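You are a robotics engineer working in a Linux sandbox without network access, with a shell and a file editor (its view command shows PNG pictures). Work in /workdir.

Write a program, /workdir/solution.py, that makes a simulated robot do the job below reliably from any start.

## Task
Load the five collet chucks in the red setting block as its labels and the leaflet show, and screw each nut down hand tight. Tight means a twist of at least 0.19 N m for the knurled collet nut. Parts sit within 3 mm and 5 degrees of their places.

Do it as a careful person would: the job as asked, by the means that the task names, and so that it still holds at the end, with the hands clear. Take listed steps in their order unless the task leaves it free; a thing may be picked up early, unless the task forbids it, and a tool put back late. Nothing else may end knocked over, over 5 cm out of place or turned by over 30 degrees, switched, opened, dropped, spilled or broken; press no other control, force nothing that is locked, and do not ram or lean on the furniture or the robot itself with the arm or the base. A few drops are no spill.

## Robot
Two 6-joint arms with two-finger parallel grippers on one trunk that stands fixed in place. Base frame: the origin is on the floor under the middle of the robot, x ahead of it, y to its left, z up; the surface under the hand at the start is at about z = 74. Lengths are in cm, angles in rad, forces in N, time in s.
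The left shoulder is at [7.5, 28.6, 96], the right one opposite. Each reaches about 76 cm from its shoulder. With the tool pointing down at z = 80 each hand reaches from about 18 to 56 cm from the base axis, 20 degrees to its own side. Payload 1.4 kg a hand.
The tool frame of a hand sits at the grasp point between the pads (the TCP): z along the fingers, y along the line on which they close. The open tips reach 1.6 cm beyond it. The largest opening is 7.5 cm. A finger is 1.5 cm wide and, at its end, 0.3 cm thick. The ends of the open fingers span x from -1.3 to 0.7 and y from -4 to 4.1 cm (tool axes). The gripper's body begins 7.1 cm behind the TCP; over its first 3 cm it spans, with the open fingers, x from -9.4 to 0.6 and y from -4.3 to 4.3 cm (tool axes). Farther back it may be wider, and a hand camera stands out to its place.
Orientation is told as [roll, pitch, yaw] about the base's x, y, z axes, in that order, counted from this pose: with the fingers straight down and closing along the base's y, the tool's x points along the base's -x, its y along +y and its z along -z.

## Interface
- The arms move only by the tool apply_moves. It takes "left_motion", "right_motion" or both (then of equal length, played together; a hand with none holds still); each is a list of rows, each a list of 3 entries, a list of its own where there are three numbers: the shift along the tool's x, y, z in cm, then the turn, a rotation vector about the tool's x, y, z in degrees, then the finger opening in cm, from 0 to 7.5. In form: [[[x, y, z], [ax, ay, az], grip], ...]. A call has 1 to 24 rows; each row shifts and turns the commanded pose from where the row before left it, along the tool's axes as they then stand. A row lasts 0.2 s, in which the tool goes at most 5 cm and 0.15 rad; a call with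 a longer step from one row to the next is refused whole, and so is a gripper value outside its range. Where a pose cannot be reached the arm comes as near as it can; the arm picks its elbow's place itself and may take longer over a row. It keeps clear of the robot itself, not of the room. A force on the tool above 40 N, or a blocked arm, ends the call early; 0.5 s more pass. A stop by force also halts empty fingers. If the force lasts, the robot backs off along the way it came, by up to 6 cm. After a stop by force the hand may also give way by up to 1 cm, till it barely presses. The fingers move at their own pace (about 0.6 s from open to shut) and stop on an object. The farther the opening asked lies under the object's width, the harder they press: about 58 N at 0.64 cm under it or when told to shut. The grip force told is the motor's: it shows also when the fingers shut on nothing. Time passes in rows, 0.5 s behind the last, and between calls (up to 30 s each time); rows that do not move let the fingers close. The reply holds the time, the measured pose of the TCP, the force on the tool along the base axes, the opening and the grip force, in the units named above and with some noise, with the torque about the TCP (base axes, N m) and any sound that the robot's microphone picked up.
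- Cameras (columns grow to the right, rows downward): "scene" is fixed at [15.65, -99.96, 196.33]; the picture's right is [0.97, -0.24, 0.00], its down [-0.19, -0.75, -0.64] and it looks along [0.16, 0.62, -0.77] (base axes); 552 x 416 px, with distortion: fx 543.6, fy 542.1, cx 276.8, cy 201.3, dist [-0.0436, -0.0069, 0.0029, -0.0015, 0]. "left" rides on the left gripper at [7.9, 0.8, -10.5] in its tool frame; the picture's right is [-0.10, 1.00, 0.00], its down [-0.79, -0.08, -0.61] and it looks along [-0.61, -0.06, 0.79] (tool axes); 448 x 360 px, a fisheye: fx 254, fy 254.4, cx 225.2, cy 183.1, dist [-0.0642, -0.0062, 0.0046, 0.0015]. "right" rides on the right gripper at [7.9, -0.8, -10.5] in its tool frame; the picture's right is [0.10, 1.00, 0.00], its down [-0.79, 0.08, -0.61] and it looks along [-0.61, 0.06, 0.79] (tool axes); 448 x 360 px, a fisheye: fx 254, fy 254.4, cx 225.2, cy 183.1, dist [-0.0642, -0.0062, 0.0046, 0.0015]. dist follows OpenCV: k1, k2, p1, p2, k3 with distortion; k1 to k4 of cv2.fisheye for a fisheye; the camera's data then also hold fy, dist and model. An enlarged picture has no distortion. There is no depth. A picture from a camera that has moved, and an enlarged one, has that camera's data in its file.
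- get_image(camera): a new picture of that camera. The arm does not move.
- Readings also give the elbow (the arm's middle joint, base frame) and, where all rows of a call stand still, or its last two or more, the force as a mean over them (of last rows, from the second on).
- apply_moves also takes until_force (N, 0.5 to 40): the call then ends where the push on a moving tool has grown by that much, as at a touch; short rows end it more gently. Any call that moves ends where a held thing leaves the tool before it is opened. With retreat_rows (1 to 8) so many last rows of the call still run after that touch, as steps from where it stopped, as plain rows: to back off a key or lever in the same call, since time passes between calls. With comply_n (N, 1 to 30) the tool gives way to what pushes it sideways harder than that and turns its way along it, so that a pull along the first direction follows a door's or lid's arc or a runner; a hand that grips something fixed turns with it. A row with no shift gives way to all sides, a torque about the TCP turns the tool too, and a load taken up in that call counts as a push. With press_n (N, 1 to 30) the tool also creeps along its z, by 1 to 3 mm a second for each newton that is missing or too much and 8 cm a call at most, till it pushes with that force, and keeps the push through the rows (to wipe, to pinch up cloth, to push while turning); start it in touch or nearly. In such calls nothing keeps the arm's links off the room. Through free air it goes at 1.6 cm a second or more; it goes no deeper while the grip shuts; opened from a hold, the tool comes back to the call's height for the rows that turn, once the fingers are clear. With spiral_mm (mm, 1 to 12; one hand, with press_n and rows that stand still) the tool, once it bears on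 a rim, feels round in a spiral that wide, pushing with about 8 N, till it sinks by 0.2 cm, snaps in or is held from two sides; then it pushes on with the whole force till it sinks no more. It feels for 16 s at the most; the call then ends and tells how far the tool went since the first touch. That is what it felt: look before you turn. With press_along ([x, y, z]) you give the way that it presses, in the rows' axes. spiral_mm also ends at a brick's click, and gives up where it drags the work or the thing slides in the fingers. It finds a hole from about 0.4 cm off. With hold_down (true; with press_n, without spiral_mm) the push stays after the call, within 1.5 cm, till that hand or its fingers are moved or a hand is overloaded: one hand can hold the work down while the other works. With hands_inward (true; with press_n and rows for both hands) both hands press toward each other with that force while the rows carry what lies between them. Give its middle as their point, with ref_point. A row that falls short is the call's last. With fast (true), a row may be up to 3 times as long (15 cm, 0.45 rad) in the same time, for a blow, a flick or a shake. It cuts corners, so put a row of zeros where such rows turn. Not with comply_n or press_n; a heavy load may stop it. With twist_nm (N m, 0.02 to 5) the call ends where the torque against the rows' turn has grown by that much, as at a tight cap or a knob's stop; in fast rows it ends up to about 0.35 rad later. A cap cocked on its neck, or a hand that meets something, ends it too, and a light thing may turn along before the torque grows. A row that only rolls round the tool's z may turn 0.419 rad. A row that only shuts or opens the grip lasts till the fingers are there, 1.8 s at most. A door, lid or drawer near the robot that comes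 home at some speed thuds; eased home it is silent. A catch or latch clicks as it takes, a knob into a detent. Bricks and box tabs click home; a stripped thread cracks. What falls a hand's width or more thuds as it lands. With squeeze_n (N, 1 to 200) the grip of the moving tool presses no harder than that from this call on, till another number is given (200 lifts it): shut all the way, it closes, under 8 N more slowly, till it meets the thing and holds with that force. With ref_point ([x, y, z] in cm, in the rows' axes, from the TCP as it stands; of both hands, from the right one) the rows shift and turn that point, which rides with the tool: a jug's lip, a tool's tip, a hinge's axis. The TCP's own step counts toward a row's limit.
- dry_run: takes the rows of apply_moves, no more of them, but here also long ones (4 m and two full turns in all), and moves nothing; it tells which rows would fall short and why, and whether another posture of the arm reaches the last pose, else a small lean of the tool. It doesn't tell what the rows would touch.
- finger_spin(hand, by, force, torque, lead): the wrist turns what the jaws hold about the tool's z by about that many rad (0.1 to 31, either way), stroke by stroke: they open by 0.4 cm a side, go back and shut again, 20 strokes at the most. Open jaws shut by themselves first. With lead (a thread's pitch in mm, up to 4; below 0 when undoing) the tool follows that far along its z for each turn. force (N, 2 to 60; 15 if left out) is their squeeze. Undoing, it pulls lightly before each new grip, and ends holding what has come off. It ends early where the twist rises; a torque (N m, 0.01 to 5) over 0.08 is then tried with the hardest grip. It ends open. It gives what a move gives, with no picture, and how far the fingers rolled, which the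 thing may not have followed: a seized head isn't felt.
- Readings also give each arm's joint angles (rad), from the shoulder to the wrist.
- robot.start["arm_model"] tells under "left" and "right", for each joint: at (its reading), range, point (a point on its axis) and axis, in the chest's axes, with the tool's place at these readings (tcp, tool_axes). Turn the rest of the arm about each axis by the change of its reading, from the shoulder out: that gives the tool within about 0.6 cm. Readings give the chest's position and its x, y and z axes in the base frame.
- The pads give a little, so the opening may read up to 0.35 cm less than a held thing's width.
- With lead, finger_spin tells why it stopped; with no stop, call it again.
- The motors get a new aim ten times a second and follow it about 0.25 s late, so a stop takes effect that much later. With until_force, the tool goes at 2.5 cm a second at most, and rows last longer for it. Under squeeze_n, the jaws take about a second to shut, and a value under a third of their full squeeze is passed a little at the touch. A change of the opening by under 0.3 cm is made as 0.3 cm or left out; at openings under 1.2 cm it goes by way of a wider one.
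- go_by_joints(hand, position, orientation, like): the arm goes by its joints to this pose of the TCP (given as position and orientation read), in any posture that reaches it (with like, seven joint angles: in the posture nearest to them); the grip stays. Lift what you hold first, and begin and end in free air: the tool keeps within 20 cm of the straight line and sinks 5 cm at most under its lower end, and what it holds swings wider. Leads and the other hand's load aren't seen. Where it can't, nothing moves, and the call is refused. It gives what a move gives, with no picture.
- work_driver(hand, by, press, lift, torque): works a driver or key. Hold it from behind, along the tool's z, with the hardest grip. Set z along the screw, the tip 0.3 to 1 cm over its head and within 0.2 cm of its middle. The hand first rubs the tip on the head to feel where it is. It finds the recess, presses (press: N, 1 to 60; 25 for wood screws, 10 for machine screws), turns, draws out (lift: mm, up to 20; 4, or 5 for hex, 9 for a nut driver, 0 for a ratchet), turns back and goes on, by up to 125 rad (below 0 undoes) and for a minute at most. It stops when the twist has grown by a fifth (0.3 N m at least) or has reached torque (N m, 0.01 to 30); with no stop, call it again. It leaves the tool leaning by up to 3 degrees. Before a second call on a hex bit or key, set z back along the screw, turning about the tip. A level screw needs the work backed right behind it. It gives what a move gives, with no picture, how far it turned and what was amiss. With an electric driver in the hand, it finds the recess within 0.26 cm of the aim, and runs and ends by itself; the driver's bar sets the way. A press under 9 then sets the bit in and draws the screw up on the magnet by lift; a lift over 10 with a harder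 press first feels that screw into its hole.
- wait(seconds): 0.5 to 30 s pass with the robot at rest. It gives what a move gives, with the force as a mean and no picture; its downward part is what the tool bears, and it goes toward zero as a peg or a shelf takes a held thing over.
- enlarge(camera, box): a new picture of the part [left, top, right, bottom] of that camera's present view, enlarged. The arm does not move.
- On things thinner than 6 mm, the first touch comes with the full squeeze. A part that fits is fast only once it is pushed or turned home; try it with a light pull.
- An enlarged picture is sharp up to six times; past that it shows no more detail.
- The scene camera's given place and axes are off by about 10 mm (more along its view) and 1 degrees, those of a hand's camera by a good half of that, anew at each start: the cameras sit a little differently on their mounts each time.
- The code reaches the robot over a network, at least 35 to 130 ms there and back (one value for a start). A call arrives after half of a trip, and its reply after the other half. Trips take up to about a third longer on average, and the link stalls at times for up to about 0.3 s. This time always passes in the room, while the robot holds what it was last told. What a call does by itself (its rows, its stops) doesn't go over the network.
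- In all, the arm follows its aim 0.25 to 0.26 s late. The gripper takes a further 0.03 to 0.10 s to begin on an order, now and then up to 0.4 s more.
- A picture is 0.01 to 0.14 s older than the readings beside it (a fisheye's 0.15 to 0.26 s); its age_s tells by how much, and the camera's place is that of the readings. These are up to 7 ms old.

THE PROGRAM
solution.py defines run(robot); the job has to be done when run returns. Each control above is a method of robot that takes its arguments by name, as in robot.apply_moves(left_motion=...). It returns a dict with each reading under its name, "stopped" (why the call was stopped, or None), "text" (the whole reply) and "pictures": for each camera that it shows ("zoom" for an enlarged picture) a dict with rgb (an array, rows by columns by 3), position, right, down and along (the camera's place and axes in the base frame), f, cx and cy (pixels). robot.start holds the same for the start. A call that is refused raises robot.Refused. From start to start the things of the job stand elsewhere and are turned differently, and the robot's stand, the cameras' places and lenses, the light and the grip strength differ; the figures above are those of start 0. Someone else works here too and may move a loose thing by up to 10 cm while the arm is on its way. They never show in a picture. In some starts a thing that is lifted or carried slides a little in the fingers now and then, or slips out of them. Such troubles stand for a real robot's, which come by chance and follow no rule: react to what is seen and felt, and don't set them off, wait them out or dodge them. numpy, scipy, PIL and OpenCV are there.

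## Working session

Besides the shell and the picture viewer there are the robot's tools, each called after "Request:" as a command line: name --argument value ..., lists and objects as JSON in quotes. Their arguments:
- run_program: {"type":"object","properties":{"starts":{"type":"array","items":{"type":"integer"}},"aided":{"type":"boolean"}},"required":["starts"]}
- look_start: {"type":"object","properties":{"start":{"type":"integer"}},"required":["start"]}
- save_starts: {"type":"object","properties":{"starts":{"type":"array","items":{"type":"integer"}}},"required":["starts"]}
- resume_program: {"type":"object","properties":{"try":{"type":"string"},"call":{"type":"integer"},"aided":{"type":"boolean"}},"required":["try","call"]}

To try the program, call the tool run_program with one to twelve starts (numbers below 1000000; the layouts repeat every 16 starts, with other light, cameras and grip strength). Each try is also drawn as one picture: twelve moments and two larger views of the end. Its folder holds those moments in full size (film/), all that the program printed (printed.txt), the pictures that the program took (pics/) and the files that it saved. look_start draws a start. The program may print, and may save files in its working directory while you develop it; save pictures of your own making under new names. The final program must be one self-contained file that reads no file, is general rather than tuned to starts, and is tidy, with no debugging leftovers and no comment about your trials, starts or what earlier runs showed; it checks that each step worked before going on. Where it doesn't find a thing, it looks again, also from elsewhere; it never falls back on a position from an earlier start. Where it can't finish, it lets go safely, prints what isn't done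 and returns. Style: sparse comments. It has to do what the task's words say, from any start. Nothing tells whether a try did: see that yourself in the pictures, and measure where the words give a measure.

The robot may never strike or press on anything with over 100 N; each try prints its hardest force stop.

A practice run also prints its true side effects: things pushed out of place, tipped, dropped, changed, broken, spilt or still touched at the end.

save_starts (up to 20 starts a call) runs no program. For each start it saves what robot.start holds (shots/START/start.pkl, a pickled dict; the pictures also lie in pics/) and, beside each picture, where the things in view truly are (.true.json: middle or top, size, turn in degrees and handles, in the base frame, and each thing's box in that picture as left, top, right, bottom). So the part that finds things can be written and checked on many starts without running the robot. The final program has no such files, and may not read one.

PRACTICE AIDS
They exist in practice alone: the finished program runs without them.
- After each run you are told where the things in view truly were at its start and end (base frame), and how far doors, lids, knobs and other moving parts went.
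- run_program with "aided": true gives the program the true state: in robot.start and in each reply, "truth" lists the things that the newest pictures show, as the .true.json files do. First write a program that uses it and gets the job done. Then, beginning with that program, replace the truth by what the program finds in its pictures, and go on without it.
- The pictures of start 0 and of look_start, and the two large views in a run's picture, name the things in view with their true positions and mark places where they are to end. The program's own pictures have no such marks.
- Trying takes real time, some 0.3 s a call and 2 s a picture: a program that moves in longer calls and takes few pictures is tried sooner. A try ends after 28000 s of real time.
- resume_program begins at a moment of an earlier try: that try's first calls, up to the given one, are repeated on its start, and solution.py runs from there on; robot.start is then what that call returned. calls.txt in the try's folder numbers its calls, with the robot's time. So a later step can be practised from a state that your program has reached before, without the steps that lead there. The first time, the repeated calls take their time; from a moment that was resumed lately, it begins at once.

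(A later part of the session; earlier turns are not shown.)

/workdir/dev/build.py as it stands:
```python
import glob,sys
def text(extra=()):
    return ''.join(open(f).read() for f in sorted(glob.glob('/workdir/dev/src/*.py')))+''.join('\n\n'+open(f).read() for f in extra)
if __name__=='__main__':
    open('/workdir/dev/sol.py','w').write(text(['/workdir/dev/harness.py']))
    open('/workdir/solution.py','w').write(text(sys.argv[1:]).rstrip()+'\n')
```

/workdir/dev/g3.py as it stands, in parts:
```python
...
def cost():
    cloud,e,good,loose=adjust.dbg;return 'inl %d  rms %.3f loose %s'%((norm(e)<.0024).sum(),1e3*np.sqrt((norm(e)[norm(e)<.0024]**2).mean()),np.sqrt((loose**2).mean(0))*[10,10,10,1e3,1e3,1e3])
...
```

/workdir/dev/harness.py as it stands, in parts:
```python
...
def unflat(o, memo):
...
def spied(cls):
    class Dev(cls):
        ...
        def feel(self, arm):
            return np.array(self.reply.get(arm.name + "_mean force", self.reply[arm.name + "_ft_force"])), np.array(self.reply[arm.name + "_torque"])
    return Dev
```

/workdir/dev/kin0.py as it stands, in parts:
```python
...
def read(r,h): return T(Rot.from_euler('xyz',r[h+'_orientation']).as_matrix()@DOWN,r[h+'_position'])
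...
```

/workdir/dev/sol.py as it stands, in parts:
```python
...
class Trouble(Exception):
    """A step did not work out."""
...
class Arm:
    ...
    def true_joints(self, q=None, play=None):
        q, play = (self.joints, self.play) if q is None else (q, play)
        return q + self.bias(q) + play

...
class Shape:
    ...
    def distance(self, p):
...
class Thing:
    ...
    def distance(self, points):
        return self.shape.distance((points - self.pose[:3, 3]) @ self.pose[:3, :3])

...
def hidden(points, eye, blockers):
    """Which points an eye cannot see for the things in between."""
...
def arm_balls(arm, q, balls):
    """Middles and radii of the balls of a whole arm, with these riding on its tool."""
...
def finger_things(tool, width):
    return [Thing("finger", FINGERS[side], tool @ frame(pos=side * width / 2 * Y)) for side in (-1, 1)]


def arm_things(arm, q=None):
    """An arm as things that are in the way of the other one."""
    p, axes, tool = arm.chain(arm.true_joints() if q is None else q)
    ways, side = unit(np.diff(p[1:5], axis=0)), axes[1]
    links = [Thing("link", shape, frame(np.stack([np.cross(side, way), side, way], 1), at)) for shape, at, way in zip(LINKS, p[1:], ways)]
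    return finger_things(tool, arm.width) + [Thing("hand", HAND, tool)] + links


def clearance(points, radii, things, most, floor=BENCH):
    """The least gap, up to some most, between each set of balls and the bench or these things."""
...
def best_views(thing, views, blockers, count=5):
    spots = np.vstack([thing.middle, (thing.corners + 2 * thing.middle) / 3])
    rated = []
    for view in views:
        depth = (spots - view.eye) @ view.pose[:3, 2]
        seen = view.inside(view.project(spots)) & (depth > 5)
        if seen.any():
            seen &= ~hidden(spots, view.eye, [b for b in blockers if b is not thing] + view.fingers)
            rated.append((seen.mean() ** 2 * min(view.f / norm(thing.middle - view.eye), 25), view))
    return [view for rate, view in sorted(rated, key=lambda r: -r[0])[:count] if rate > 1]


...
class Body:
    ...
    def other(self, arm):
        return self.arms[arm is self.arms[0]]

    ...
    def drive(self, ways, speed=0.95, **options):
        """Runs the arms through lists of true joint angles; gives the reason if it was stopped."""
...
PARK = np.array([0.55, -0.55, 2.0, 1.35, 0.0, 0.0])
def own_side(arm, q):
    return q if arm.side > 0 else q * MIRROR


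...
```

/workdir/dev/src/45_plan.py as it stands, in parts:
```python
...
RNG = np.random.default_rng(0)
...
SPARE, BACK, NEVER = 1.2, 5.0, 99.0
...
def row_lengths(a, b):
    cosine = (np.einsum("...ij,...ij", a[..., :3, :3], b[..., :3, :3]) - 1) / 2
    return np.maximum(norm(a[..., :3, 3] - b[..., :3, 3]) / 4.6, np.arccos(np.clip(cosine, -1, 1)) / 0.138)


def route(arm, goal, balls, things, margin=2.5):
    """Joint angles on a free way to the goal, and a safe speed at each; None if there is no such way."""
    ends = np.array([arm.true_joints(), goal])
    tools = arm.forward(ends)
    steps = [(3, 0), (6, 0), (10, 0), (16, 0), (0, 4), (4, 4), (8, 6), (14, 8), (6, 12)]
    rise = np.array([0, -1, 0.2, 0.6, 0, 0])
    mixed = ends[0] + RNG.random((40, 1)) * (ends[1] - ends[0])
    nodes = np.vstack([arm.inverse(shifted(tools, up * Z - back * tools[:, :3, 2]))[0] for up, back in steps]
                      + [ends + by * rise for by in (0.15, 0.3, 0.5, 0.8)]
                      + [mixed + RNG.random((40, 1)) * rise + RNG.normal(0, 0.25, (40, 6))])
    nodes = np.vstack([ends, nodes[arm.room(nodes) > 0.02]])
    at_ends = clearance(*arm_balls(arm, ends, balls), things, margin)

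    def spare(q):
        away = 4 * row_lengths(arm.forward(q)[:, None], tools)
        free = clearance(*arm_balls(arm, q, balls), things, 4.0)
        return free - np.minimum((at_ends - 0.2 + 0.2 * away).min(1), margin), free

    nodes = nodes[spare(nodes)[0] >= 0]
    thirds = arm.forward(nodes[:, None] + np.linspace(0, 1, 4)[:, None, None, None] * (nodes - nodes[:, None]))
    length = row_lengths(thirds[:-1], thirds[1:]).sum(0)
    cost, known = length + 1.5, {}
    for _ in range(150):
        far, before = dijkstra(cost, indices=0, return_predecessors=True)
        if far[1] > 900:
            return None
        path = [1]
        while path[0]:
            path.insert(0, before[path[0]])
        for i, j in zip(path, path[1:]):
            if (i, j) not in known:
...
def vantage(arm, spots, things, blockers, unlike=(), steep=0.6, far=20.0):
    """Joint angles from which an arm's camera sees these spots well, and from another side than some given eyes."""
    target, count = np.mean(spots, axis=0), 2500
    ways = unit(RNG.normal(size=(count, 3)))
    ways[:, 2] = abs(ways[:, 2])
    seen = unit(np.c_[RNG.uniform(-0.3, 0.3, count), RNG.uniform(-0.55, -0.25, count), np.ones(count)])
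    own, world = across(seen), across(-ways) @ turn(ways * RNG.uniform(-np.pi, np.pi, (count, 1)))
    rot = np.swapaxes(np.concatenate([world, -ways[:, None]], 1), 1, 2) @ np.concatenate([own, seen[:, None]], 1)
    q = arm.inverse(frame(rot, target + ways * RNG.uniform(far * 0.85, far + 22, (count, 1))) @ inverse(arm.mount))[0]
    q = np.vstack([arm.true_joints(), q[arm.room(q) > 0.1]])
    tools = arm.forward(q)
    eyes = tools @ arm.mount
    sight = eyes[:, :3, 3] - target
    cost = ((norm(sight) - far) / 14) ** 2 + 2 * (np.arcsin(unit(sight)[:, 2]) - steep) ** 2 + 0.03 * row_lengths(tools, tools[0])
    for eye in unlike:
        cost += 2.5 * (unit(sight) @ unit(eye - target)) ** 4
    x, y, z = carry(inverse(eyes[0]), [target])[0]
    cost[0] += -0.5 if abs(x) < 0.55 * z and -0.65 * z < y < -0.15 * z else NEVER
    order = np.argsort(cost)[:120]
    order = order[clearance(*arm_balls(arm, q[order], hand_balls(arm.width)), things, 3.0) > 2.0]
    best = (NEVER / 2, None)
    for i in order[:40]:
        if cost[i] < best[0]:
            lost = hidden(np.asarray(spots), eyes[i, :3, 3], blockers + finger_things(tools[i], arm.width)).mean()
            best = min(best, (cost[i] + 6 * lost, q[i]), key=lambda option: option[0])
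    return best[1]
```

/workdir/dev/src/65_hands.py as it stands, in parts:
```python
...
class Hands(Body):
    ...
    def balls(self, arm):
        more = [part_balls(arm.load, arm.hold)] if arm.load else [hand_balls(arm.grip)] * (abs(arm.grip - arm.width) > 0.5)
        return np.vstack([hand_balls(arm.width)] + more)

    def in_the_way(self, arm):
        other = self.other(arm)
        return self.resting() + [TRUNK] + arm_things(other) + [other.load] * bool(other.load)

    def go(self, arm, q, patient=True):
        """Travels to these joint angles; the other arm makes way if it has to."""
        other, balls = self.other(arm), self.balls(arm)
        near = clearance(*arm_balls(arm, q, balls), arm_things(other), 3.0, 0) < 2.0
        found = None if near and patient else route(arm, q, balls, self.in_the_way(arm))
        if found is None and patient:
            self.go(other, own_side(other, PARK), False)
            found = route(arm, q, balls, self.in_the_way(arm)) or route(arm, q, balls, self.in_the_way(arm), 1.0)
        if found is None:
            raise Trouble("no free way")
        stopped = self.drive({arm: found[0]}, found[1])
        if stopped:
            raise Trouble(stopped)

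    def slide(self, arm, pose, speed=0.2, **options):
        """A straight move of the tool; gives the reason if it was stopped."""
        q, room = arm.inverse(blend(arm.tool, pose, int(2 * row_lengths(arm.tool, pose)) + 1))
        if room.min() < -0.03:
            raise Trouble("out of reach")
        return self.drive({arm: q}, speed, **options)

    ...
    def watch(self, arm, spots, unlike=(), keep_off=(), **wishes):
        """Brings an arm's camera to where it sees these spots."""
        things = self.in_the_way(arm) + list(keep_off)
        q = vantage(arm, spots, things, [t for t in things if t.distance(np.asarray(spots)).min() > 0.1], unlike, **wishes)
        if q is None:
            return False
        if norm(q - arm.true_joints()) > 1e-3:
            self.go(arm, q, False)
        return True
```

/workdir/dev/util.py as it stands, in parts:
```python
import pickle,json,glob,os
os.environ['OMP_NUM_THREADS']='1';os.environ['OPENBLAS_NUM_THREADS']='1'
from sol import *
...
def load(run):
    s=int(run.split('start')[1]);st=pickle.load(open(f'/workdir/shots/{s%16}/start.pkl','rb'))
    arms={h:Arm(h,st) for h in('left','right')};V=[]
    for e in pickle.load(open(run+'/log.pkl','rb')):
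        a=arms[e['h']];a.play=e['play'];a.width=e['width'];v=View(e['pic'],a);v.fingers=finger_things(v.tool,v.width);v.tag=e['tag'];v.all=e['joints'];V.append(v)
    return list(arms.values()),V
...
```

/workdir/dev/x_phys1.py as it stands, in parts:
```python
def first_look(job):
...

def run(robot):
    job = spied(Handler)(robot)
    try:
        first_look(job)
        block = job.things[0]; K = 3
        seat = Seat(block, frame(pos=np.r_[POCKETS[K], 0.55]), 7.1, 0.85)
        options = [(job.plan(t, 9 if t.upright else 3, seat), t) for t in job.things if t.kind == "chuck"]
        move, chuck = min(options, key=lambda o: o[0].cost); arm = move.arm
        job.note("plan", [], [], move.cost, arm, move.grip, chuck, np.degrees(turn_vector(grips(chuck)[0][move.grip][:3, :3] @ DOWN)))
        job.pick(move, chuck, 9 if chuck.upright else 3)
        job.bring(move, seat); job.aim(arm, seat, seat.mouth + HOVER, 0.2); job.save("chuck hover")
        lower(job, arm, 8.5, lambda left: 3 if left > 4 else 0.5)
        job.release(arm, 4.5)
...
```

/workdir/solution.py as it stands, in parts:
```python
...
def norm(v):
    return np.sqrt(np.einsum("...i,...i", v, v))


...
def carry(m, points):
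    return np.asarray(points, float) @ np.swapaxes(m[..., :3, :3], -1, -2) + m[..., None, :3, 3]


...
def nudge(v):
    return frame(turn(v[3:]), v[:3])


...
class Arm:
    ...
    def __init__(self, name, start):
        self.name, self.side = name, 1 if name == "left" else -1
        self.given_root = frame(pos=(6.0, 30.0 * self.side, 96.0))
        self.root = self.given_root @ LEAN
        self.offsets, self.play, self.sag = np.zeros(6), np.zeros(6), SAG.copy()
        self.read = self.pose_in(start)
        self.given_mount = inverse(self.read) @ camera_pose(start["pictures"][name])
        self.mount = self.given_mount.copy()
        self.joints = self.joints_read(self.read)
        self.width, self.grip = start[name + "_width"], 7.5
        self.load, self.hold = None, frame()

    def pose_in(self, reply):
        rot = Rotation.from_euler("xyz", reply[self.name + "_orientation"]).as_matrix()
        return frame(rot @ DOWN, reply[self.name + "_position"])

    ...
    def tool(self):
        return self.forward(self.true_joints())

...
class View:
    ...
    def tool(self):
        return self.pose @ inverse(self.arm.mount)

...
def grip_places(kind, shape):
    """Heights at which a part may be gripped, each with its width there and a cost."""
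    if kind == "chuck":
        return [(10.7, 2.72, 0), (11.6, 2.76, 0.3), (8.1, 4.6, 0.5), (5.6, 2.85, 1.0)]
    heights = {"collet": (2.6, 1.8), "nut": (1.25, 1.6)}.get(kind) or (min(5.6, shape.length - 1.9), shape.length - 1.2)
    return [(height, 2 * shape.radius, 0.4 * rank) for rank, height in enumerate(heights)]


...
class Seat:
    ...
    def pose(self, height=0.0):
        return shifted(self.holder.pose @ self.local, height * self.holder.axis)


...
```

Request:
run_program --starts '[0,11,13,9]'

```text
start 0: the program ran to its end; ended at 41 s after 37 calls; force stops 0; side effects: none; picture: runs/007_start0/film.png
truly, at the start (base frame, cm): collet chuck middle [26.6, 31.9, 75.9], turned -30.0 degrees; red collet middle [63.2, -41.4, 75.8], turned 23.0 degrees; gold twist drill middle [47.3, -37.4, 79.0], turned -86.0 degrees; collet chuck middle [41.9, 37.4, 76.2], turned -117.0 degrees; yellow collet middle [57.3, -30.6, 74.9], turned 61.0 degrees; silver slot drill middle [48.1, -49.3, 78.0], turned -86.0 degrees; collet chuck middle [42.7, 0.8, 76.2], turned -44.0 degrees; green collet middle [56.8, -38.1, 75.8], turned -51.0 degrees; grey reamer middle [47.9, -45.3, 79.6], turned -86.0 degrees; collet chuck middle [28.1, -1.7, 75.9], turned 134.0 degrees; blue collet middle [29.9, -43.1, 75.8], turned -128.0 degrees; black spot drill middle [47.0, -33.4, 78.4], turned -86.0 degrees; collet chuck middle [57.0, 24.5, 75.9], turned 113.0 degrees; white collet middle [39.8, -7.7, 75.8], turned -10.0 degrees; purple end mill middle [47.6, -41.4, 78.5], turned -86.0 degrees; knurled collet nut middle [61.3, -29.7, 75.1], turned -138.0 degrees
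truly, at the end (base frame, cm): collet chuck middle [26.6, 31.9, 75.9], turned -30.0 degrees; red collet middle [63.2, -41.4, 75.8], turned 23.0 degrees; gold twist drill middle [47.3, -37.4, 79.0], turned -86.0 degrees; collet chuck middle [41.9, 37.4, 76.2], turned -117.0 degrees; yellow collet middle [57.3, -30.6, 74.9], turned 61.0 degrees; silver slot drill middle [48.1, -49.3, 78.0], turned -86.0 degrees; collet chuck middle [42.7, 0.8, 76.2], turned -44.0 degrees; green collet middle [56.8, -38.1, 75.8], turned -51.0 degrees; grey reamer middle [47.9, -45.3, 79.6], turned -86.0 degrees; collet chuck middle [28.1, -1.7, 75.9], turned 134.0 degrees; blue collet middle [29.9, -43.1, 75.8], turned -128.0 degrees; black spot drill middle [47.0, -33.4, 78.4], turned -86.0 degrees; collet chuck middle [57.0, 24.5, 75.9], turned 113.0 degrees; white collet middle [39.8, -7.7, 75.8], turned -10.0 degrees; purple end mill middle [47.6, -41.4, 78.5], turned -86.0 degrees; knurled collet nut middle [61.3, -29.7, 75.1], turned -138.0 degrees
failed

start 11: the program ran to its end; ended at 38 s after 37 calls; force stops 0; side effects: none; picture: runs/007_start11/film.png
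truly, at the start (base frame, cm): collet chuck middle [34.5, 40.5, 75.9], turned 124.0 degrees; red collet middle [16.3, -53.4, 75.8], turned 113.0 degrees; gold twist drill middle [37.2, -41.2, 79.0], turned -85.0 degrees; collet chuck middle [42.9, 24.4, 76.2], turned -78.0 degrees; yellow collet middle [45.5, -39.4, 75.8], turned -18.0 degrees; silver slot drill middle [38.3, -53.2, 78.0], turned -85.0 degrees; collet chuck middle [41.9, 11.9, 76.2], turned 147.0 degrees; green collet middle [24.3, -20.9, 75.8], turned -153.0 degrees; grey reamer middle [38.0, -49.2, 79.6], turned -85.0 degrees; collet chuck middle [25.3, 4.1, 75.9], turned 77.0 degrees; blue collet middle [47.9, -25.4, 74.9], turned -92.0 degrees; black spot drill middle [36.8, -37.3, 78.4], turned -85.0 degrees; collet chuck middle [34.8, 12.4, 76.2], turned -163.0 degrees; white collet middle [39.2, -32.5, 74.9], turned 178.0 degrees; purple end mill middle [37.6, -45.2, 78.5], turned -85.0 degrees; knurled collet nut middle [33.0, -9.1, 75.1], turned -64.0 degrees
truly, at the end (base frame, cm): collet chuck middle [34.5, 40.5, 75.9], turned 124.0 degrees; red collet middle [16.3, -53.4, 75.8], turned 113.0 degrees; gold twist drill middle [37.2, -41.2, 79.0], turned -85.0 degrees; collet chuck middle [42.9, 24.4, 76.2], turned -78.0 degrees; yellow collet middle [45.5, -39.4, 75.8], turned -18.0 degrees; silver slot drill middle [38.3, -53.2, 78.0], turned -85.0 degrees; collet chuck middle [41.9, 11.9, 76.2], turned 147.0 degrees; green collet middle [24.3, -20.9, 75.8], turned -153.0 degrees; grey reamer middle [38.0, -49.2, 79.6], turned -85.0 degrees; collet chuck middle [25.3, 4.1, 75.9], turned 77.0 degrees; blue collet middle [47.9, -25.4, 74.9], turned -92.0 degrees; black spot drill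 middle [36.8, -37.3, 78.4], turned -85.0 degrees; collet chuck middle [34.8, 12.4, 76.2], turned -163.0 degrees; white collet middle [39.2, -32.5, 74.9], turned 178.0 degrees; purple end mill middle [37.6, -45.2, 78.5], turned -85.0 degrees; knurled collet nut middle [33.0, -9.1, 75.1], turned -64.0 degrees
failed

start 13: the program ran to its end; ended at 39 s after 37 calls; force stops 0; side effects: none; picture: runs/007_start13/film.png
truly, at the start (base frame, cm): collet chuck middle [49.4, 27.6, 76.2], turned -105.0 degrees; red collet middle [61.7, -26.8, 75.8], turned -175.0 degrees; gold twist drill middle [49.2, -30.7, 79.0], turned -86.0 degrees; collet chuck middle [32.6, -2.7, 75.9], turned 76.0 degrees; silver slot drill middle [50.1, -42.7, 78.0], turned -86.0 degrees; collet chuck middle [33.6, 11.4, 76.2], turned -3.0 degrees; green collet middle [39.5, 5.1, 75.8], turned -19.0 degrees; grey reamer middle [49.8, -38.7, 79.6], turned -86.0 degrees; collet chuck middle [45.0, 4.2, 76.2], turned -176.0 degrees; blue collet middle [39.2, -45.9, 75.8], turned -148.0 degrees; black spot drill middle [48.9, -26.7, 78.4], turned -86.0 degrees; collet chuck middle [51.6, 36.1, 75.9], turned -173.0 degrees; white collet middle [56.3, -26.0, 75.8], turned 103.0 degrees; purple end mill middle [49.5, -34.7, 78.5], turned -86.0 degrees; knurled collet nut middle [42.1, -6.2, 75.1], turned -1.0 degrees; knurled collet nut middle [27.1, 6.1, 75.1], turned -50.0 degrees
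truly, at the end (base frame, cm): collet chuck middle [49.4, 27.6, 76.2], turned -105.0 degrees; red collet middle [61.7, -26.8, 75.8], turned -175.0 degrees; gold twist drill middle [49.2, -30.7, 79.0], turned -86.0 degrees; collet chuck middle [32.6, -2.7, 75.9], turned 76.0 degrees; silver slot drill middle [50.1, -42.7, 78.0], turned -86.0 degrees; collet chuck middle [33.6, 11.4, 76.2], turned -3.0 degrees; green collet middle [39.5, 5.1, 75.8], turned -19.0 degrees; grey reamer middle [49.8, -38.7, 79.6], turned -86.0 degrees; collet chuck middle [45.0, 4.2, 76.2], turned -176.0 degrees; blue collet middle [39.2, -45.9, 75.8], turned -148.0 degrees; black spot drill middle [48.9, -26.7, 78.4], turned -86.0 degrees; collet chuck middle [51.6, 36.1, 75.9], turned -173.0 degrees; white collet middle [56.3, -26.0, 75.8], turned 103.0 degrees; purple end mill middle [49.5, -34.7, 78.5], turned -86.0 degrees; knurled collet nut middle [42.1, -6.2, 75.1], turned -1.0 degrees; knurled collet nut middle [27.1, 6.1, 75.1], turned -50.0 degrees
failed

start 9: the program ran to its end; ended at 40 s after 37 calls; force stops 0; side effects: none; picture: runs/007_start9/film.png
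truly, at the start (base frame, cm): collet chuck middle [44.0, 7.3, 75.9], turned -42.0 degrees; red collet middle [54.1, -22.6, 76.8], turned 28.0 degrees; gold twist drill middle [57.7, -33.0, 79.0], turned -82.0 degrees; collet chuck middle [32.9, 9.5, 76.2], turned 56.0 degrees; yellow collet middle [36.4, -27.7, 75.8], turned 126.0 degrees; silver slot drill middle [59.3, -44.9, 78.0], turned -82.0 degrees; collet chuck middle [47.5, -15.2, 76.2], turned 166.0 degrees; green collet middle [36.3, -5.5, 75.8], turned -54.0 degrees; grey reamer middle [58.8, -40.9, 79.6], turned -82.0 degrees; collet chuck middle [50.1, 17.1, 76.0], turned 11.0 degrees; blue collet middle [56.8, -51.9, 75.8], turned 70.0 degrees; black spot drill middle [57.1, -29.0, 78.4], turned -82.0 degrees; collet chuck middle [42.3, 0.1, 76.3], turned 134.0 degrees; white collet middle [33.3, -9.6, 75.8], turned 7.0 degrees; purple end mill middle [58.2, -36.9, 78.5], turned -82.0 degrees; knurled collet nut middle [65.7, -23.4, 75.1], turned -111.0 degrees
truly, at the end (base frame, cm): collet chuck middle [44.0, 7.3, 75.9], turned -42.0 degrees; red collet middle [54.1, -22.6, 76.8], turned 28.0 degrees; gold twist drill middle [57.7, -33.0, 79.0], turned -82.0 degrees; collet chuck middle [32.9, 9.5, 76.2], turned 56.0 degrees; yellow collet middle [36.4, -27.7, 75.8], turned 126.0 degrees; silver slot drill middle [59.3, -44.9, 78.0], turned -82.0 degrees; collet chuck middle [47.5, -15.2, 76.2], turned 166.0 degrees; green collet middle [36.3, -5.5, 75.8], turned -54.0 degrees; grey reamer middle [58.8, -40.9, 79.6], turned -82.0 degrees; collet chuck middle [50.1, 17.1, 76.0], turned 11.0 degrees; blue collet middle [56.8, -51.9, 75.8], turned 70.0 degrees; black spot drill middle [57.1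, -29.0, 78.4], turned -82.0 degrees; collet chuck middle [42.3, 0.1, 76.3], turned 134.0 degrees; white collet middle [33.3, -9.6, 75.8], turned 7.0 degrees; purple end mill middle [58.2, -36.9, 78.5], turned -82.0 degrees; knurled collet nut middle [65.7, -23.4, 75.1], turned -111.0 degrees
failed
```

```bash
cd /workdir/runs; tail -n 12 007_start0/log.txt | cut -c1-400; cat 007_start0/calls.txt | tail -3 | cut -c1-300
```

```text
    self.close_on(move.arm, part, move.grip, move.take)
    ~~~~~~~~~~~~~^^^^^^^^^^^^^^^^^^^^^^^^^^^^^^^^^^^^^^
  File "solution.py", line 1518, in close_on
    self.go(arm, arm.inverse(backed(part.pose @ SPINS[spin] @ pose, BACK))[0])
    ~~~~~~~^^^^^^^^^^^^^^^^^^^^^^^^^^^^^^^^^^^^^^^^^^^^^^^^^^^^^^^^^^^^^^^^^^^
  File "solution.py", line 1429, in go
    other, balls = self.other(arm), self.balls(arm)
                                    ~~~~~~~~~~^^^^^
  File "solution.py", line 1420, in balls
    more = [part_balls(arm.load, arm.hold)] if arm.load else [hand_balls(arm.grip)] * (abs(arm.grip - arm.width) > 0.5)
                                                             ~~~~~~~~~~~~~~~~~~~~~~~^~~~~~~~~~~~~~~~~~~~~~~~~~~~~~~~~~~
TypeError: can't multiply sequence by non-int of type 'numpy.bool'
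35 40.2 s apply_moves
36 40.4 s enlarge
37 40.5 s enlarge
```

```bash
cd /workdir/dev; sed -i 's/\[hand_balls(arm.grip)\] \* (abs(arm.grip - arm.width) > 0.5)/[hand_balls(arm.grip)] * int(abs(arm.grip - arm.width) > 0.5)/' src/65_hands.py
cat > mock.py <<'E'
"""Kinematic stand-in: no physics, no pictures. usage: mock.py STATEFILE  (runs /workdir/solution.py from that state)"""
import sys,os,pickle,types,importlib.util,numpy as np
os.environ['OMP_NUM_THREADS']='1'
def loadsol(path='/workdir/solution.py'):
    spec=importlib.util.spec_from_file_location('solution',path);m=importlib.util.module_from_spec(spec);sys.modules['solution']=m;spec.loader.exec_module(m);return m
class Refused(Exception):pass
class Mock:
    Refused=Refused
    def __init__(s,m,state):
        s.m=m;st=m.unflat(pickle.load(open(state,'rb'))[1],{});s.pose={a.name:a.read.copy() for a in st['arms']};s.w={a.name:a.width for a in st['arms']};s.t=0;s.job=None
        s.mount={a.name:a.given_mount for a in st['arms']};s.start=s.reply();s.rows=0
    def reply(s):
        r=dict(clock=s.t,stopped=None,text='clock')
        for h,p in s.pose.items():
            r[h+'_position']=p[:3,3].tolist();r[h+'_orientation']=s.m.Rotation.from_matrix(p[:3,:3]@s.m.DOWN).as_euler('xyz').tolist();r[h+'_width']=s.w[h]
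            r[h+'_ft_force']=[0,0,0];r[h+'_torque']=[0,0,0];r[h+'_grasp_force']=0
        return r
    def wait(s,seconds):s.t+=seconds;return s.reply()
    def apply_moves(s,**k):
        for h in s.pose:
            rows=k.get(h+'_motion')
            if rows is None:continue
            if not 1<=len(rows)<=24:raise Refused('rows')
            for d,a,g in rows:
                roll=np.hypot(*a[:2])<1e-6
                if np.linalg.norm(d)>5 or np.linalg.norm(a)>np.degrees(.419 if roll else .15) or not 0<=g<=7.5:raise Refused(f'row {d} {a} {g}')
                s.pose[h]=s.pose[h]@s.m.nudge(np.r_[d,np.radians(a)])
            if g>0:s.w[h]=g
            else:
                arm=[a for a in s.job.arms if a.name==h][0];p=arm.tool[:3,3]
                t=min((t for t in s.job.things if len(t.shape.outline)),key=lambda t:s.m.norm(s.m.carry(t.pose,np.outer(np.linspace(.2,.95,12)*t.shape.length,s.m.Z))-p).min()+(.4 if t.kind=='cutter' else 0)-.8*(t.kind=='nut'))
                hh=(p-t.foot)@t.axis;s.w[h]=min(s.m.grip_places(t.kind,t.shape),key=lambda g:abs(g[0]-hh))[1]-.1
            n=len(rows)
        s.t+=.2*n+.6;return s.reply()
    def enlarge(s,camera,box):
        c=s.pose[camera]@s.mount[camera];s.t+=.15;r=s.reply()
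        r['pictures']={'zoom':dict(rgb=np.full((448,448,3),128,np.uint8),f=250,cx=224,cy=224,position=c[:3,3],right=c[:3,0],down=c[:3,1],along=c[:3,2])};return r
def setup(state):
    m=loadsol();r=Mock(m,state);m.fit=lambda *a,**k:.8;return m,r
E
python3 - <<'E'
p='/workdir/dev/x_phys1.py';s=open(p).read()
s=s.replace('''def run(robot):
    job = spied(Handler)(robot)
    try:
        first_look(job)
''','''def run(robot, state=None):
    job = spied(Handler)(robot, state); robot.job = job if state else None
    try:
        if not state: first_look(job)
''').replace("; robot.job = job if state else None","\n    if state: robot.job = job")
open(p,'w').write(s)
E
python3 build.py harness.py x_phys1.py; mkdir -p /tmp/m; cat > q.py <<'E'
import mock,os,glob
os.chdir('/tmp/m')
for s in (0,9,11,13):
    for f in glob.glob('*'):os.remove(f)
    st=f'/workdir/runs/007_start{s}/state0037.pkl';m,r=mock.setup(st);m.run(r,st)
    L=open('log.txt').read().split('\n');print(s);print('\n'.join(l[:200] for l in L if 'plan' in l or 'SAVED' in l and 'hover' not in l));print('\n'.join(l[:200] for l in L[-4:]))
E
python3 q.py;  cat ../runs/007_start0/log.txt | head -3 | cut -c1-1200
```

```text
failed
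0
[38 t0 r0 c0] plan 0.62 right 88 chuck@[43.   0.8 76.1] [ 0. 40.  0.]
  File "/workdir/solution.py", line 1436, in go
    raise Trouble("no free way")
solution.Trouble: no free way

9
[38 t0 r0 c0] plan 1.74 left 197 chuck@[32.6  9.4 76.2] [  0. -80.   0.]
[64 t38 r1 c1] SAVED chuck on keys
[64 t38 r1 c1] turnplan 0.39 right 59.68 [  0. -30.   0.]
[81 t67 r1 c1] turnplan 0.31 right -12.63 [  0. -20.   0.]
[97 t87 r1 c1] SAVED chuck down
[97 t87 r2 c2] plan 1.18 right 121 collet10@[ 56.5 -52.1  75.8] [  0. -30.   0.]
[118 t114 r2 c2] SAVED collet in
[118 t114 r2 c2] plan 0.27 right 120 cutter10@[ 56.8 -29.2  78.4] [  0. -30.   0.]
[139 t137 r2 c2] SAVED cutter in
[139 t137 r3 c3] plan 0.52 right 121 nut@[ 35.5 -47.8  75.2] [  0. -30.   0.]
[157 t162 r3 c3] SAVED nut down
[161 t165 r3 c3] SAVED nut on
[157 t162 r3 c3] SAVED nut down
[161 t165 r3 c3] n018_nut_on 0.80 foot [ 55.69 -11.54  87.66] axis [ 0. -0.  1.] yaw -59.86
[161 t165 r3 c3] SAVED nut on

failed
11
[38 t0 r0 c0] plan 0.75 left 181 chuck@[33.2 40.9 75.9] [  0. -70.   0.]
[66 t35 r1 c1] SAVED chuck on keys
[66 t35 r1 c1] turnplan 0.00 right 59.68 [0. 0. 0.]
[83 t65 r1 c1] turnplan 0.00 right -12.55 [0. 0. 0.]
[99 t86 r1 c1] SAVED chuck down
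[99 t86 r1 c1] plan 99.91 right 164 collet10@[ 46.7 -25.1  74.9] [  -0. -100.   -0.]
    if move.cost > 50: raise Trouble("no plan")
solution.Trouble: no plan
    if move.cost > 50: raise Trouble("no plan")
                       ^^^^^^^^^^^^^^^^^^^^^^^^
solution.Trouble: no plan

13
[38 t0 r1 c1] plan 0.62 right 79 chuck@[32.7 11.2 76.2] [ 0. 50.  0.]
[61 t29 r1 c1] SAVED chuck on keys
[61 t29 r1 c1] turnplan 0.31 right 59.68 [  0. -20.   0.]
[78 t57 r1 c1] turnplan 0.31 right -12.60 [  0. -20.   0.]
[94 t77 r1 c1] SAVED chuck down
[94 t77 r1 c1] plan 0.81 right 91 collet10@[ 38.4 -46.2  75.9] [ 0. 20.  0.]
[114 t110 r2 c2] SAVED collet in
[114 t110 r2 c2] plan 0.24 right 114 cutter10@[ 48.  -27.   78.4] [  0. -20.   0.]
[132 t131 r2 c2] SAVED cutter in
[132 t131 r3 c3] plan 0.48 right 84 nut@[ 29.6 -26.5  75.2] [ 0. 30.  0.]
[151 t159 r3 c3] SAVED nut down
[155 t161 r3 c3] SAVED nut on
[151 t159 r3 c3] SAVED nut down
[155 t161 r3 c3] n016_nut_on 0.80 foot [50.26 -6.69 87.66] axis [0. 0. 1.] yaw 72.05
[155 t161 r3 c3] SAVED nut on

[37 t40 r124 c33] found (block@[ 51.2 -10.   78.2] rack@[36.4 20.  77.9] stand@[ 47.8 -41.5  75.3] strip@[ 40.7 -39.1  75. ] leaflet@[77.7 -5.2 86.7] chuck@[28.3 -1.8 75.9] chuck@[42.2 37.5 76.1] chuck@[26.8 32.  76. ] chuck@[57.2 24.5 75.8] chuck@[43.   0.8 76.1] nut@[ 33.1 -17.8  75.1] nut@[ 32.3 -35.3  75.1] nut@[ 63.7 -55.7  75.1] nut@[ 39.8 -13.   75. ] nut@[ 61.5 -29.8  75. ] collet6@[ 63.4 -41.5  75.8] collet9@[ 57.  -38.3  75.8] collet10@[ 30.1 -43.2  75.8] cutter10@[ 47.2 -33.5  78.4] cutter6@[ 47.5 -37.5  79.1] cutter12@[ 47.8 -41.5  78.6] cutter9@[ 48.1 -45.5  79.6] cutter8@[ 48.4 -49.5  78. ])
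[37 t40 r124 c33] SAVED survey
[37 t40 r125 c33] plan 0.62 right 88 chuck@[43.   0.8 76.1] [ 0. 40.  0.]
```

```bash
cd /workdir/dev; cat > q.py <<'E'
import mock,os,glob,numpy as np
os.chdir('/tmp/m')
for f in glob.glob('*'):os.remove(f)
st=f'/workdir/runs/007_start0/state0037.pkl';m,r=mock.setup(st)
ro=m.route
def route(arm,goal,balls,things,margin=2.5):
    x=ro(arm,goal,balls,things,margin)
    if x is None:
        for q in (arm.true_joints(),goal):
            print(arm.name,q,[(t.kind,round(float(c),1)) for t in things for c in [m.clearance(*m.arm_balls(arm,q,balls),[t],3,0)] if c<3])
    return x
m.route=route;m.run(r,st);print(open('log.txt').read()[-1500:])
E
python3 q.py
```

```text
left [ 0.34  0.26  1.64  1.15 -0.43 -1.8 ] []
left [-1.21  0.8   1.84 -0.54  1.17 -1.32] []
failed
[38 t0 r0 c0] plan 0.62 right 88 chuck@[43.   0.8 76.1] [ 0. 40.  0.]
[40 t5 r0 c0] n001_pregrasp 0.80 [0. 0. 0.]
[43 t9 r0 c0] closed 2.62 2.72 [ 0.02  0.   -0.    0.    0.    0.  ]
Traceback (most recent call last):
  File "/workdir/solution.py", line 1722, in run
    job.bring(move, seat); job.aim(arm, seat, seat.mouth + HOVER, 0.2); job.save("chuck hover")
    ~~~~~~~~~^^^^^^^^^^^^
  File "/workdir/solution.py", line 1562, in bring
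    self.watch(self.other(arm), np.vstack([mouth + ring + h * Z for h in (0.2, 1.4)]), [arm.camera()[:3, 3]], keep_off, steep=0.45)
    ~~~~~~~~~~^^^^^^^^^^^^^^^^^^^^^^^^^^^^^^^^^^^^^^^^^^^^^^^^^^^^^^^^^^^^^^^^^^^^^^^^^^^^^^^^^^^^^^^^^^^^^^^^^^^^^^^^^^^^^^^^^^^^^
  File "/workdir/solution.py", line 1470, in watch
    self.go(arm, q, False)
    ~~~~~~~^^^^^^^^^^^^^^^
  File "/workdir/solution.py", line 1436, in go
    raise Trouble("no free way")
solution.Trouble: no free way
```

```bash
cd /workdir/dev; python3 - <<'E'
p='/workdir/dev/src/45_plan.py';s=open(p).read()
s=s.replace('''    mixed = ends[0] + RNG.random((40, 1)) * (ends[1] - ends[0])
''','''    mixed = ends[0] + np.clip(RNG.random((70, 1)) + RNG.normal(0, 0.25, (70, 6)), 0, 1) * (ends[1] - ends[0])
    mixed[30:, 1:4] += RNG.random((40, 1)) ** 0.5 * ([-0.6, 1.7, 1.0] - mixed[30:, 1:4])
''').replace("[mixed + RNG.random((40, 1)) * rise + RNG.normal(0, 0.25, (40, 6))]","[mixed + 0.7 * RNG.random((70, 1)) * rise + RNG.normal(0, 0.2, (70, 6))]")
s=s.replace("for _ in range(150):","for _ in range(250):")
s=s.replace("0.03 * row_lengths(tools, tools[0])","0.2 * norm(q - q[0])")
a=s.index("    best = (NEVER / 2, None)")
s=s[:a]+'''    rated = []
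    for i in order[:40]:
        if len(rated) < 3 or cost[i] < sorted(rated)[2][0]:
            rated.append((cost[i] + 6 * hidden(np.asarray(spots), eyes[i, :3, 3], blockers + finger_things(tools[i], arm.width)).mean(), i))
    return [q[i] for total, i in sorted(rated)[:4] if total < NEVER / 2]


'''
s=s.replace('"""Joint angles from which','"""Sets of joint angles from which')
open(p,'w').write(s)
p='/workdir/dev/src/65_hands.py';s=open(p).read()
a=s.index("        q = vantage(")
s=s[:a]+'''        for q in vantage(arm, spots, things, [t for t in things if t.distance(np.asarray(spots)).min() > 0.1], unlike, **wishes):
            if norm(q - arm.true_joints()) < 1e-3 or self.travel(arm, q):
                return True
        return False


'''
a=s.index("    def go(self");b=s.index("    def slide(")
s=s[:a]+'''    def travel(self, arm, q, margin=2.5):
        """Goes to these joint angles if there is a free way."""
        found = route(arm, q, self.balls(arm), self.in_the_way(arm), margin)
        stopped = found and self.drive({arm: found[0]}, found[1])
        if stopped:
            raise Trouble(stopped)
        return bool(found)

    def park(self, arm):
        return any(self.travel(arm, own_side(arm, PARK), margin) for margin in (2.5, 2.5, 1.0))

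    def go(self, arm, q):
        """Goes to these joint angles; the other arm makes way if it has to."""
        near = clearance(*arm_balls(arm, q, self.balls(arm)), arm_things(self.other(arm)), 4.0, 0) < 3.0
        if near or not self.travel(arm, q):
            self.park(self.other(arm))
            if not (self.travel(arm, q) or self.travel(arm, q, 1.0)):
                raise Trouble("no free way")

'''+s[b:]
open(p,'w').write(s)
E
python3 build.py harness.py x_phys1.py; python3 q.py | tail -4 | cut -c1-200; cp /workdir/runs/007_start0/state0037.pkl /tmp/s0.pkl
```

```text
[154 t164 r4 c4] SAVED nut down
[158 t167 r4 c4] n016_nut_on 0.80 foot [ 51.09 -16.44  87.57] axis [0.01 0.   1.  ] yaw -83.97
[158 t167 r4 c4] SAVED nut on
```

Request:
run_program --starts '[0,13,9]'

```text
start 0: the program ran to its end; ended at 253 s after 185 calls; force stops 0; side effects: none; picture: runs/008_start0/film.png
truly, at the start (base frame, cm): collet chuck middle [26.6, 31.9, 75.9], turned -30.0 degrees; red collet middle [63.2, -41.4, 75.8], turned 23.0 degrees; gold twist drill middle [47.3, -37.4, 79.0], turned -86.0 degrees; collet chuck middle [41.9, 37.4, 76.2], turned -117.0 degrees; yellow collet middle [57.3, -30.6, 74.9], turned 61.0 degrees; silver slot drill middle [48.1, -49.3, 78.0], turned -86.0 degrees; collet chuck middle [42.7, 0.8, 76.2], turned -44.0 degrees; green collet middle [56.8, -38.1, 75.8], turned -51.0 degrees; grey reamer middle [47.9, -45.3, 79.6], turned -86.0 degrees; collet chuck middle [28.1, -1.7, 75.9], turned 134.0 degrees; blue collet middle [29.9, -43.1, 75.8], turned -128.0 degrees; black spot drill middle [47.0, -33.4, 78.4], turned -86.0 degrees; collet chuck middle [57.0, 24.5, 75.9], turned 113.0 degrees; white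 collet middle [39.8, -7.7, 75.8], turned -10.0 degrees; purple end mill middle [47.6, -41.4, 78.5], turned -86.0 degrees; knurled collet nut middle [61.3, -29.7, 75.1], turned -138.0 degrees
truly, at the end (base frame, cm): collet chuck middle [26.6, 31.9, 75.9], turned -30.0 degrees; red collet middle [63.2, -41.4, 75.8], turned 23.0 degrees; gold twist drill middle [47.3, -37.4, 79.0], turned -86.0 degrees; collet chuck middle [41.9, 37.4, 76.2], turned -117.0 degrees; yellow collet middle [57.3, -30.6, 74.9], turned 61.0 degrees; silver slot drill middle [48.1, -49.3, 78.0], turned -86.0 degrees; collet chuck middle [51.0, -16.4, 81.0], turned 90.0 degrees; green collet middle [56.8, -38.1, 75.8], turned -51.0 degrees; grey reamer middle [47.8, -45.3, 79.6], turned -86.0 degrees; collet chuck middle [28.1, -1.7, 75.9], turned 134.0 degrees; blue collet middle [51.0, -16.4, 86.8], turned -81.0 degrees; black spot drill middle [51.0, -16.4, 89.0], turned -111.0 degrees; white collet middle [39.8, -7.7, 75.8], turned -10.0 degrees; purple end mill middle [47.6, -41.4, 78.5], turned -86.0 degrees; knurled collet nut middle [61.3, -29.7, 75.1], turned -138.0 degrees; knurled collet nut middle [51.0, -16.4, 88.2], turned -146.0 degrees

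start 13: the program ran to its end; ended at 263 s after 193 calls; force stops 0; side effects: tc collet4 on the floor; picture: runs/008_start13/film.png
truly, at the start (base frame, cm): collet chuck middle [49.4, 27.6, 76.2], turned -105.0 degrees; red collet middle [61.7, -26.8, 75.8], turned -175.0 degrees; gold twist drill middle [49.2, -30.7, 79.0], turned -86.0 degrees; collet chuck middle [32.6, -2.7, 75.9], turned 76.0 degrees; silver slot drill middle [50.1, -42.7, 78.0], turned -86.0 degrees; collet chuck middle [33.6, 11.4, 76.2], turned -3.0 degrees; green collet middle [39.5, 5.1, 75.8], turned -19.0 degrees; grey reamer middle [49.8, -38.7, 79.6], turned -86.0 degrees; collet chuck middle [45.0, 4.2, 76.2], turned -176.0 degrees; blue collet middle [39.2, -45.9, 75.8], turned -148.0 degrees; black spot drill middle [48.9, -26.7, 78.4], turned -86.0 degrees; collet chuck middle [51.6, 36.1, 75.9], turned -173.0 degrees; white collet middle [56.3, -26.0, 75.8], turned 103.0 degrees; purple end mill middle [49.5, -34.7, 78.5], turned -86.0 degrees; knurled collet nut middle [42.1, -6.2, 75.1], turned -1.0 degrees; knurled collet nut middle [27.1, 6.1, 75.1], turned -50.0 degrees
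truly, at the end (base frame, cm): collet chuck middle [49.4, 27.6, 76.2], turned -105.0 degrees; red collet middle [61.7, -26.8, 75.8], turned -175.0 degrees; gold twist drill middle [43.1, -27.3, 79.1], turned -110.0 degrees; collet chuck middle [32.6, -2.7, 75.9], turned 76.0 degrees; yellow collet middle [59.5, -19.4, 75.8], turned 34.0 degrees; silver slot drill middle [42.0, -39.1, 78.0], turned -98.0 degrees; collet chuck middle [50.6, -44.7, 75.9], turned -54.0 degrees; green collet middle [39.5, 5.1, 75.8], turned -19.0 degrees; grey reamer middle [42.4, -35.1, 79.6], turned -95.0 degrees; collet chuck middle [45.0, 4.2, 76.2], turned -176.0 degrees; blue collet middle [31.6, -40.8, 1.0], turned -97.0 degrees; black spot drill middle [57.1, 3.0, 74.5], turned -156.0 degrees; collet chuck middle [51.6, 36.1, 75.9], turned -173.0 degrees; white collet middle [56.3, -26.0, 75.8], turned 103.0 degrees; purple end mill middle [42.8, -31.1, 78.5], turned -109.0 degrees; knurled collet nut middle [56.9, -13.9, 75.1], turned 148.0 degrees

start 9: the program ran to its end; ended at 101 s after 53 calls; force stops 0; side effects: tc chuck2 is still touched; picture: runs/008_start9/film.png
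truly, at the start (base frame, cm): collet chuck middle [44.0, 7.3, 75.9], turned -42.0 degrees; red collet middle [54.1, -22.6, 76.8], turned 28.0 degrees; gold twist drill middle [57.7, -33.0, 79.0], turned -82.0 degrees; collet chuck middle [32.9, 9.5, 76.2], turned 56.0 degrees; yellow collet middle [36.4, -27.7, 75.8], turned 126.0 degrees; silver slot drill middle [59.3, -44.9, 78.0], turned -82.0 degrees; collet chuck middle [47.5, -15.2, 76.2], turned 166.0 degrees; green collet middle [36.3, -5.5, 75.8], turned -54.0 degrees; grey reamer middle [58.8, -40.9, 79.6], turned -82.0 degrees; collet chuck middle [50.1, 17.1, 76.0], turned 11.0 degrees; blue collet middle [56.8, -51.9, 75.8], turned 70.0 degrees; black spot drill middle [57.1, -29.0, 78.4], turned -82.0 degrees; collet chuck middle [42.3, 0.1, 76.3], turned 134.0 degrees; white collet middle [33.3, -9.6, 75.8], turned 7.0 degrees; purple end mill middle [58.2, -36.9, 78.5], turned -82.0 degrees; knurled collet nut middle [65.7, -23.4, 75.1], turned -111.0 degrees
truly, at the end (base frame, cm): collet chuck middle [44.0, 7.3, 75.9], turned -42.0 degrees; red collet middle [54.1, -22.6, 76.8], turned 28.0 degrees; gold twist drill middle [57.7, -33.0, 79.0], turned -82.0 degrees; collet chuck middle [54.1, -10.6, 86.2], turned 66.0 degrees; yellow collet middle [36.4, -27.7, 75.8], turned 126.0 degrees; silver slot drill middle [59.3, -44.9, 78.0], turned -82.0 degrees; collet chuck middle [47.5, -15.2, 76.2], turned 166.0 degrees; green collet middle [36.3, -5.5, 75.8], turned -54.0 degrees; grey reamer middle [58.8, -40.9, 79.6], turned -82.0 degrees; collet chuck middle [50.1, 17.1, 76.0], turned 11.0 degrees; blue collet middle [56.8, -51.9, 75.8], turned 70.0 degrees; black spot drill middle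 [57.1, -29.0, 78.4], turned -82.0 degrees; collet chuck middle [42.3, 0.1, 76.3], turned 134.0 degrees; white collet middle [33.3, -9.6, 75.8], turned 7.0 degrees; purple end mill middle [58.2, -36.9, 78.5], turned -82.0 degrees; knurled collet nut middle [65.7, -23.4, 75.1], turned -111.0 degrees
failed
```

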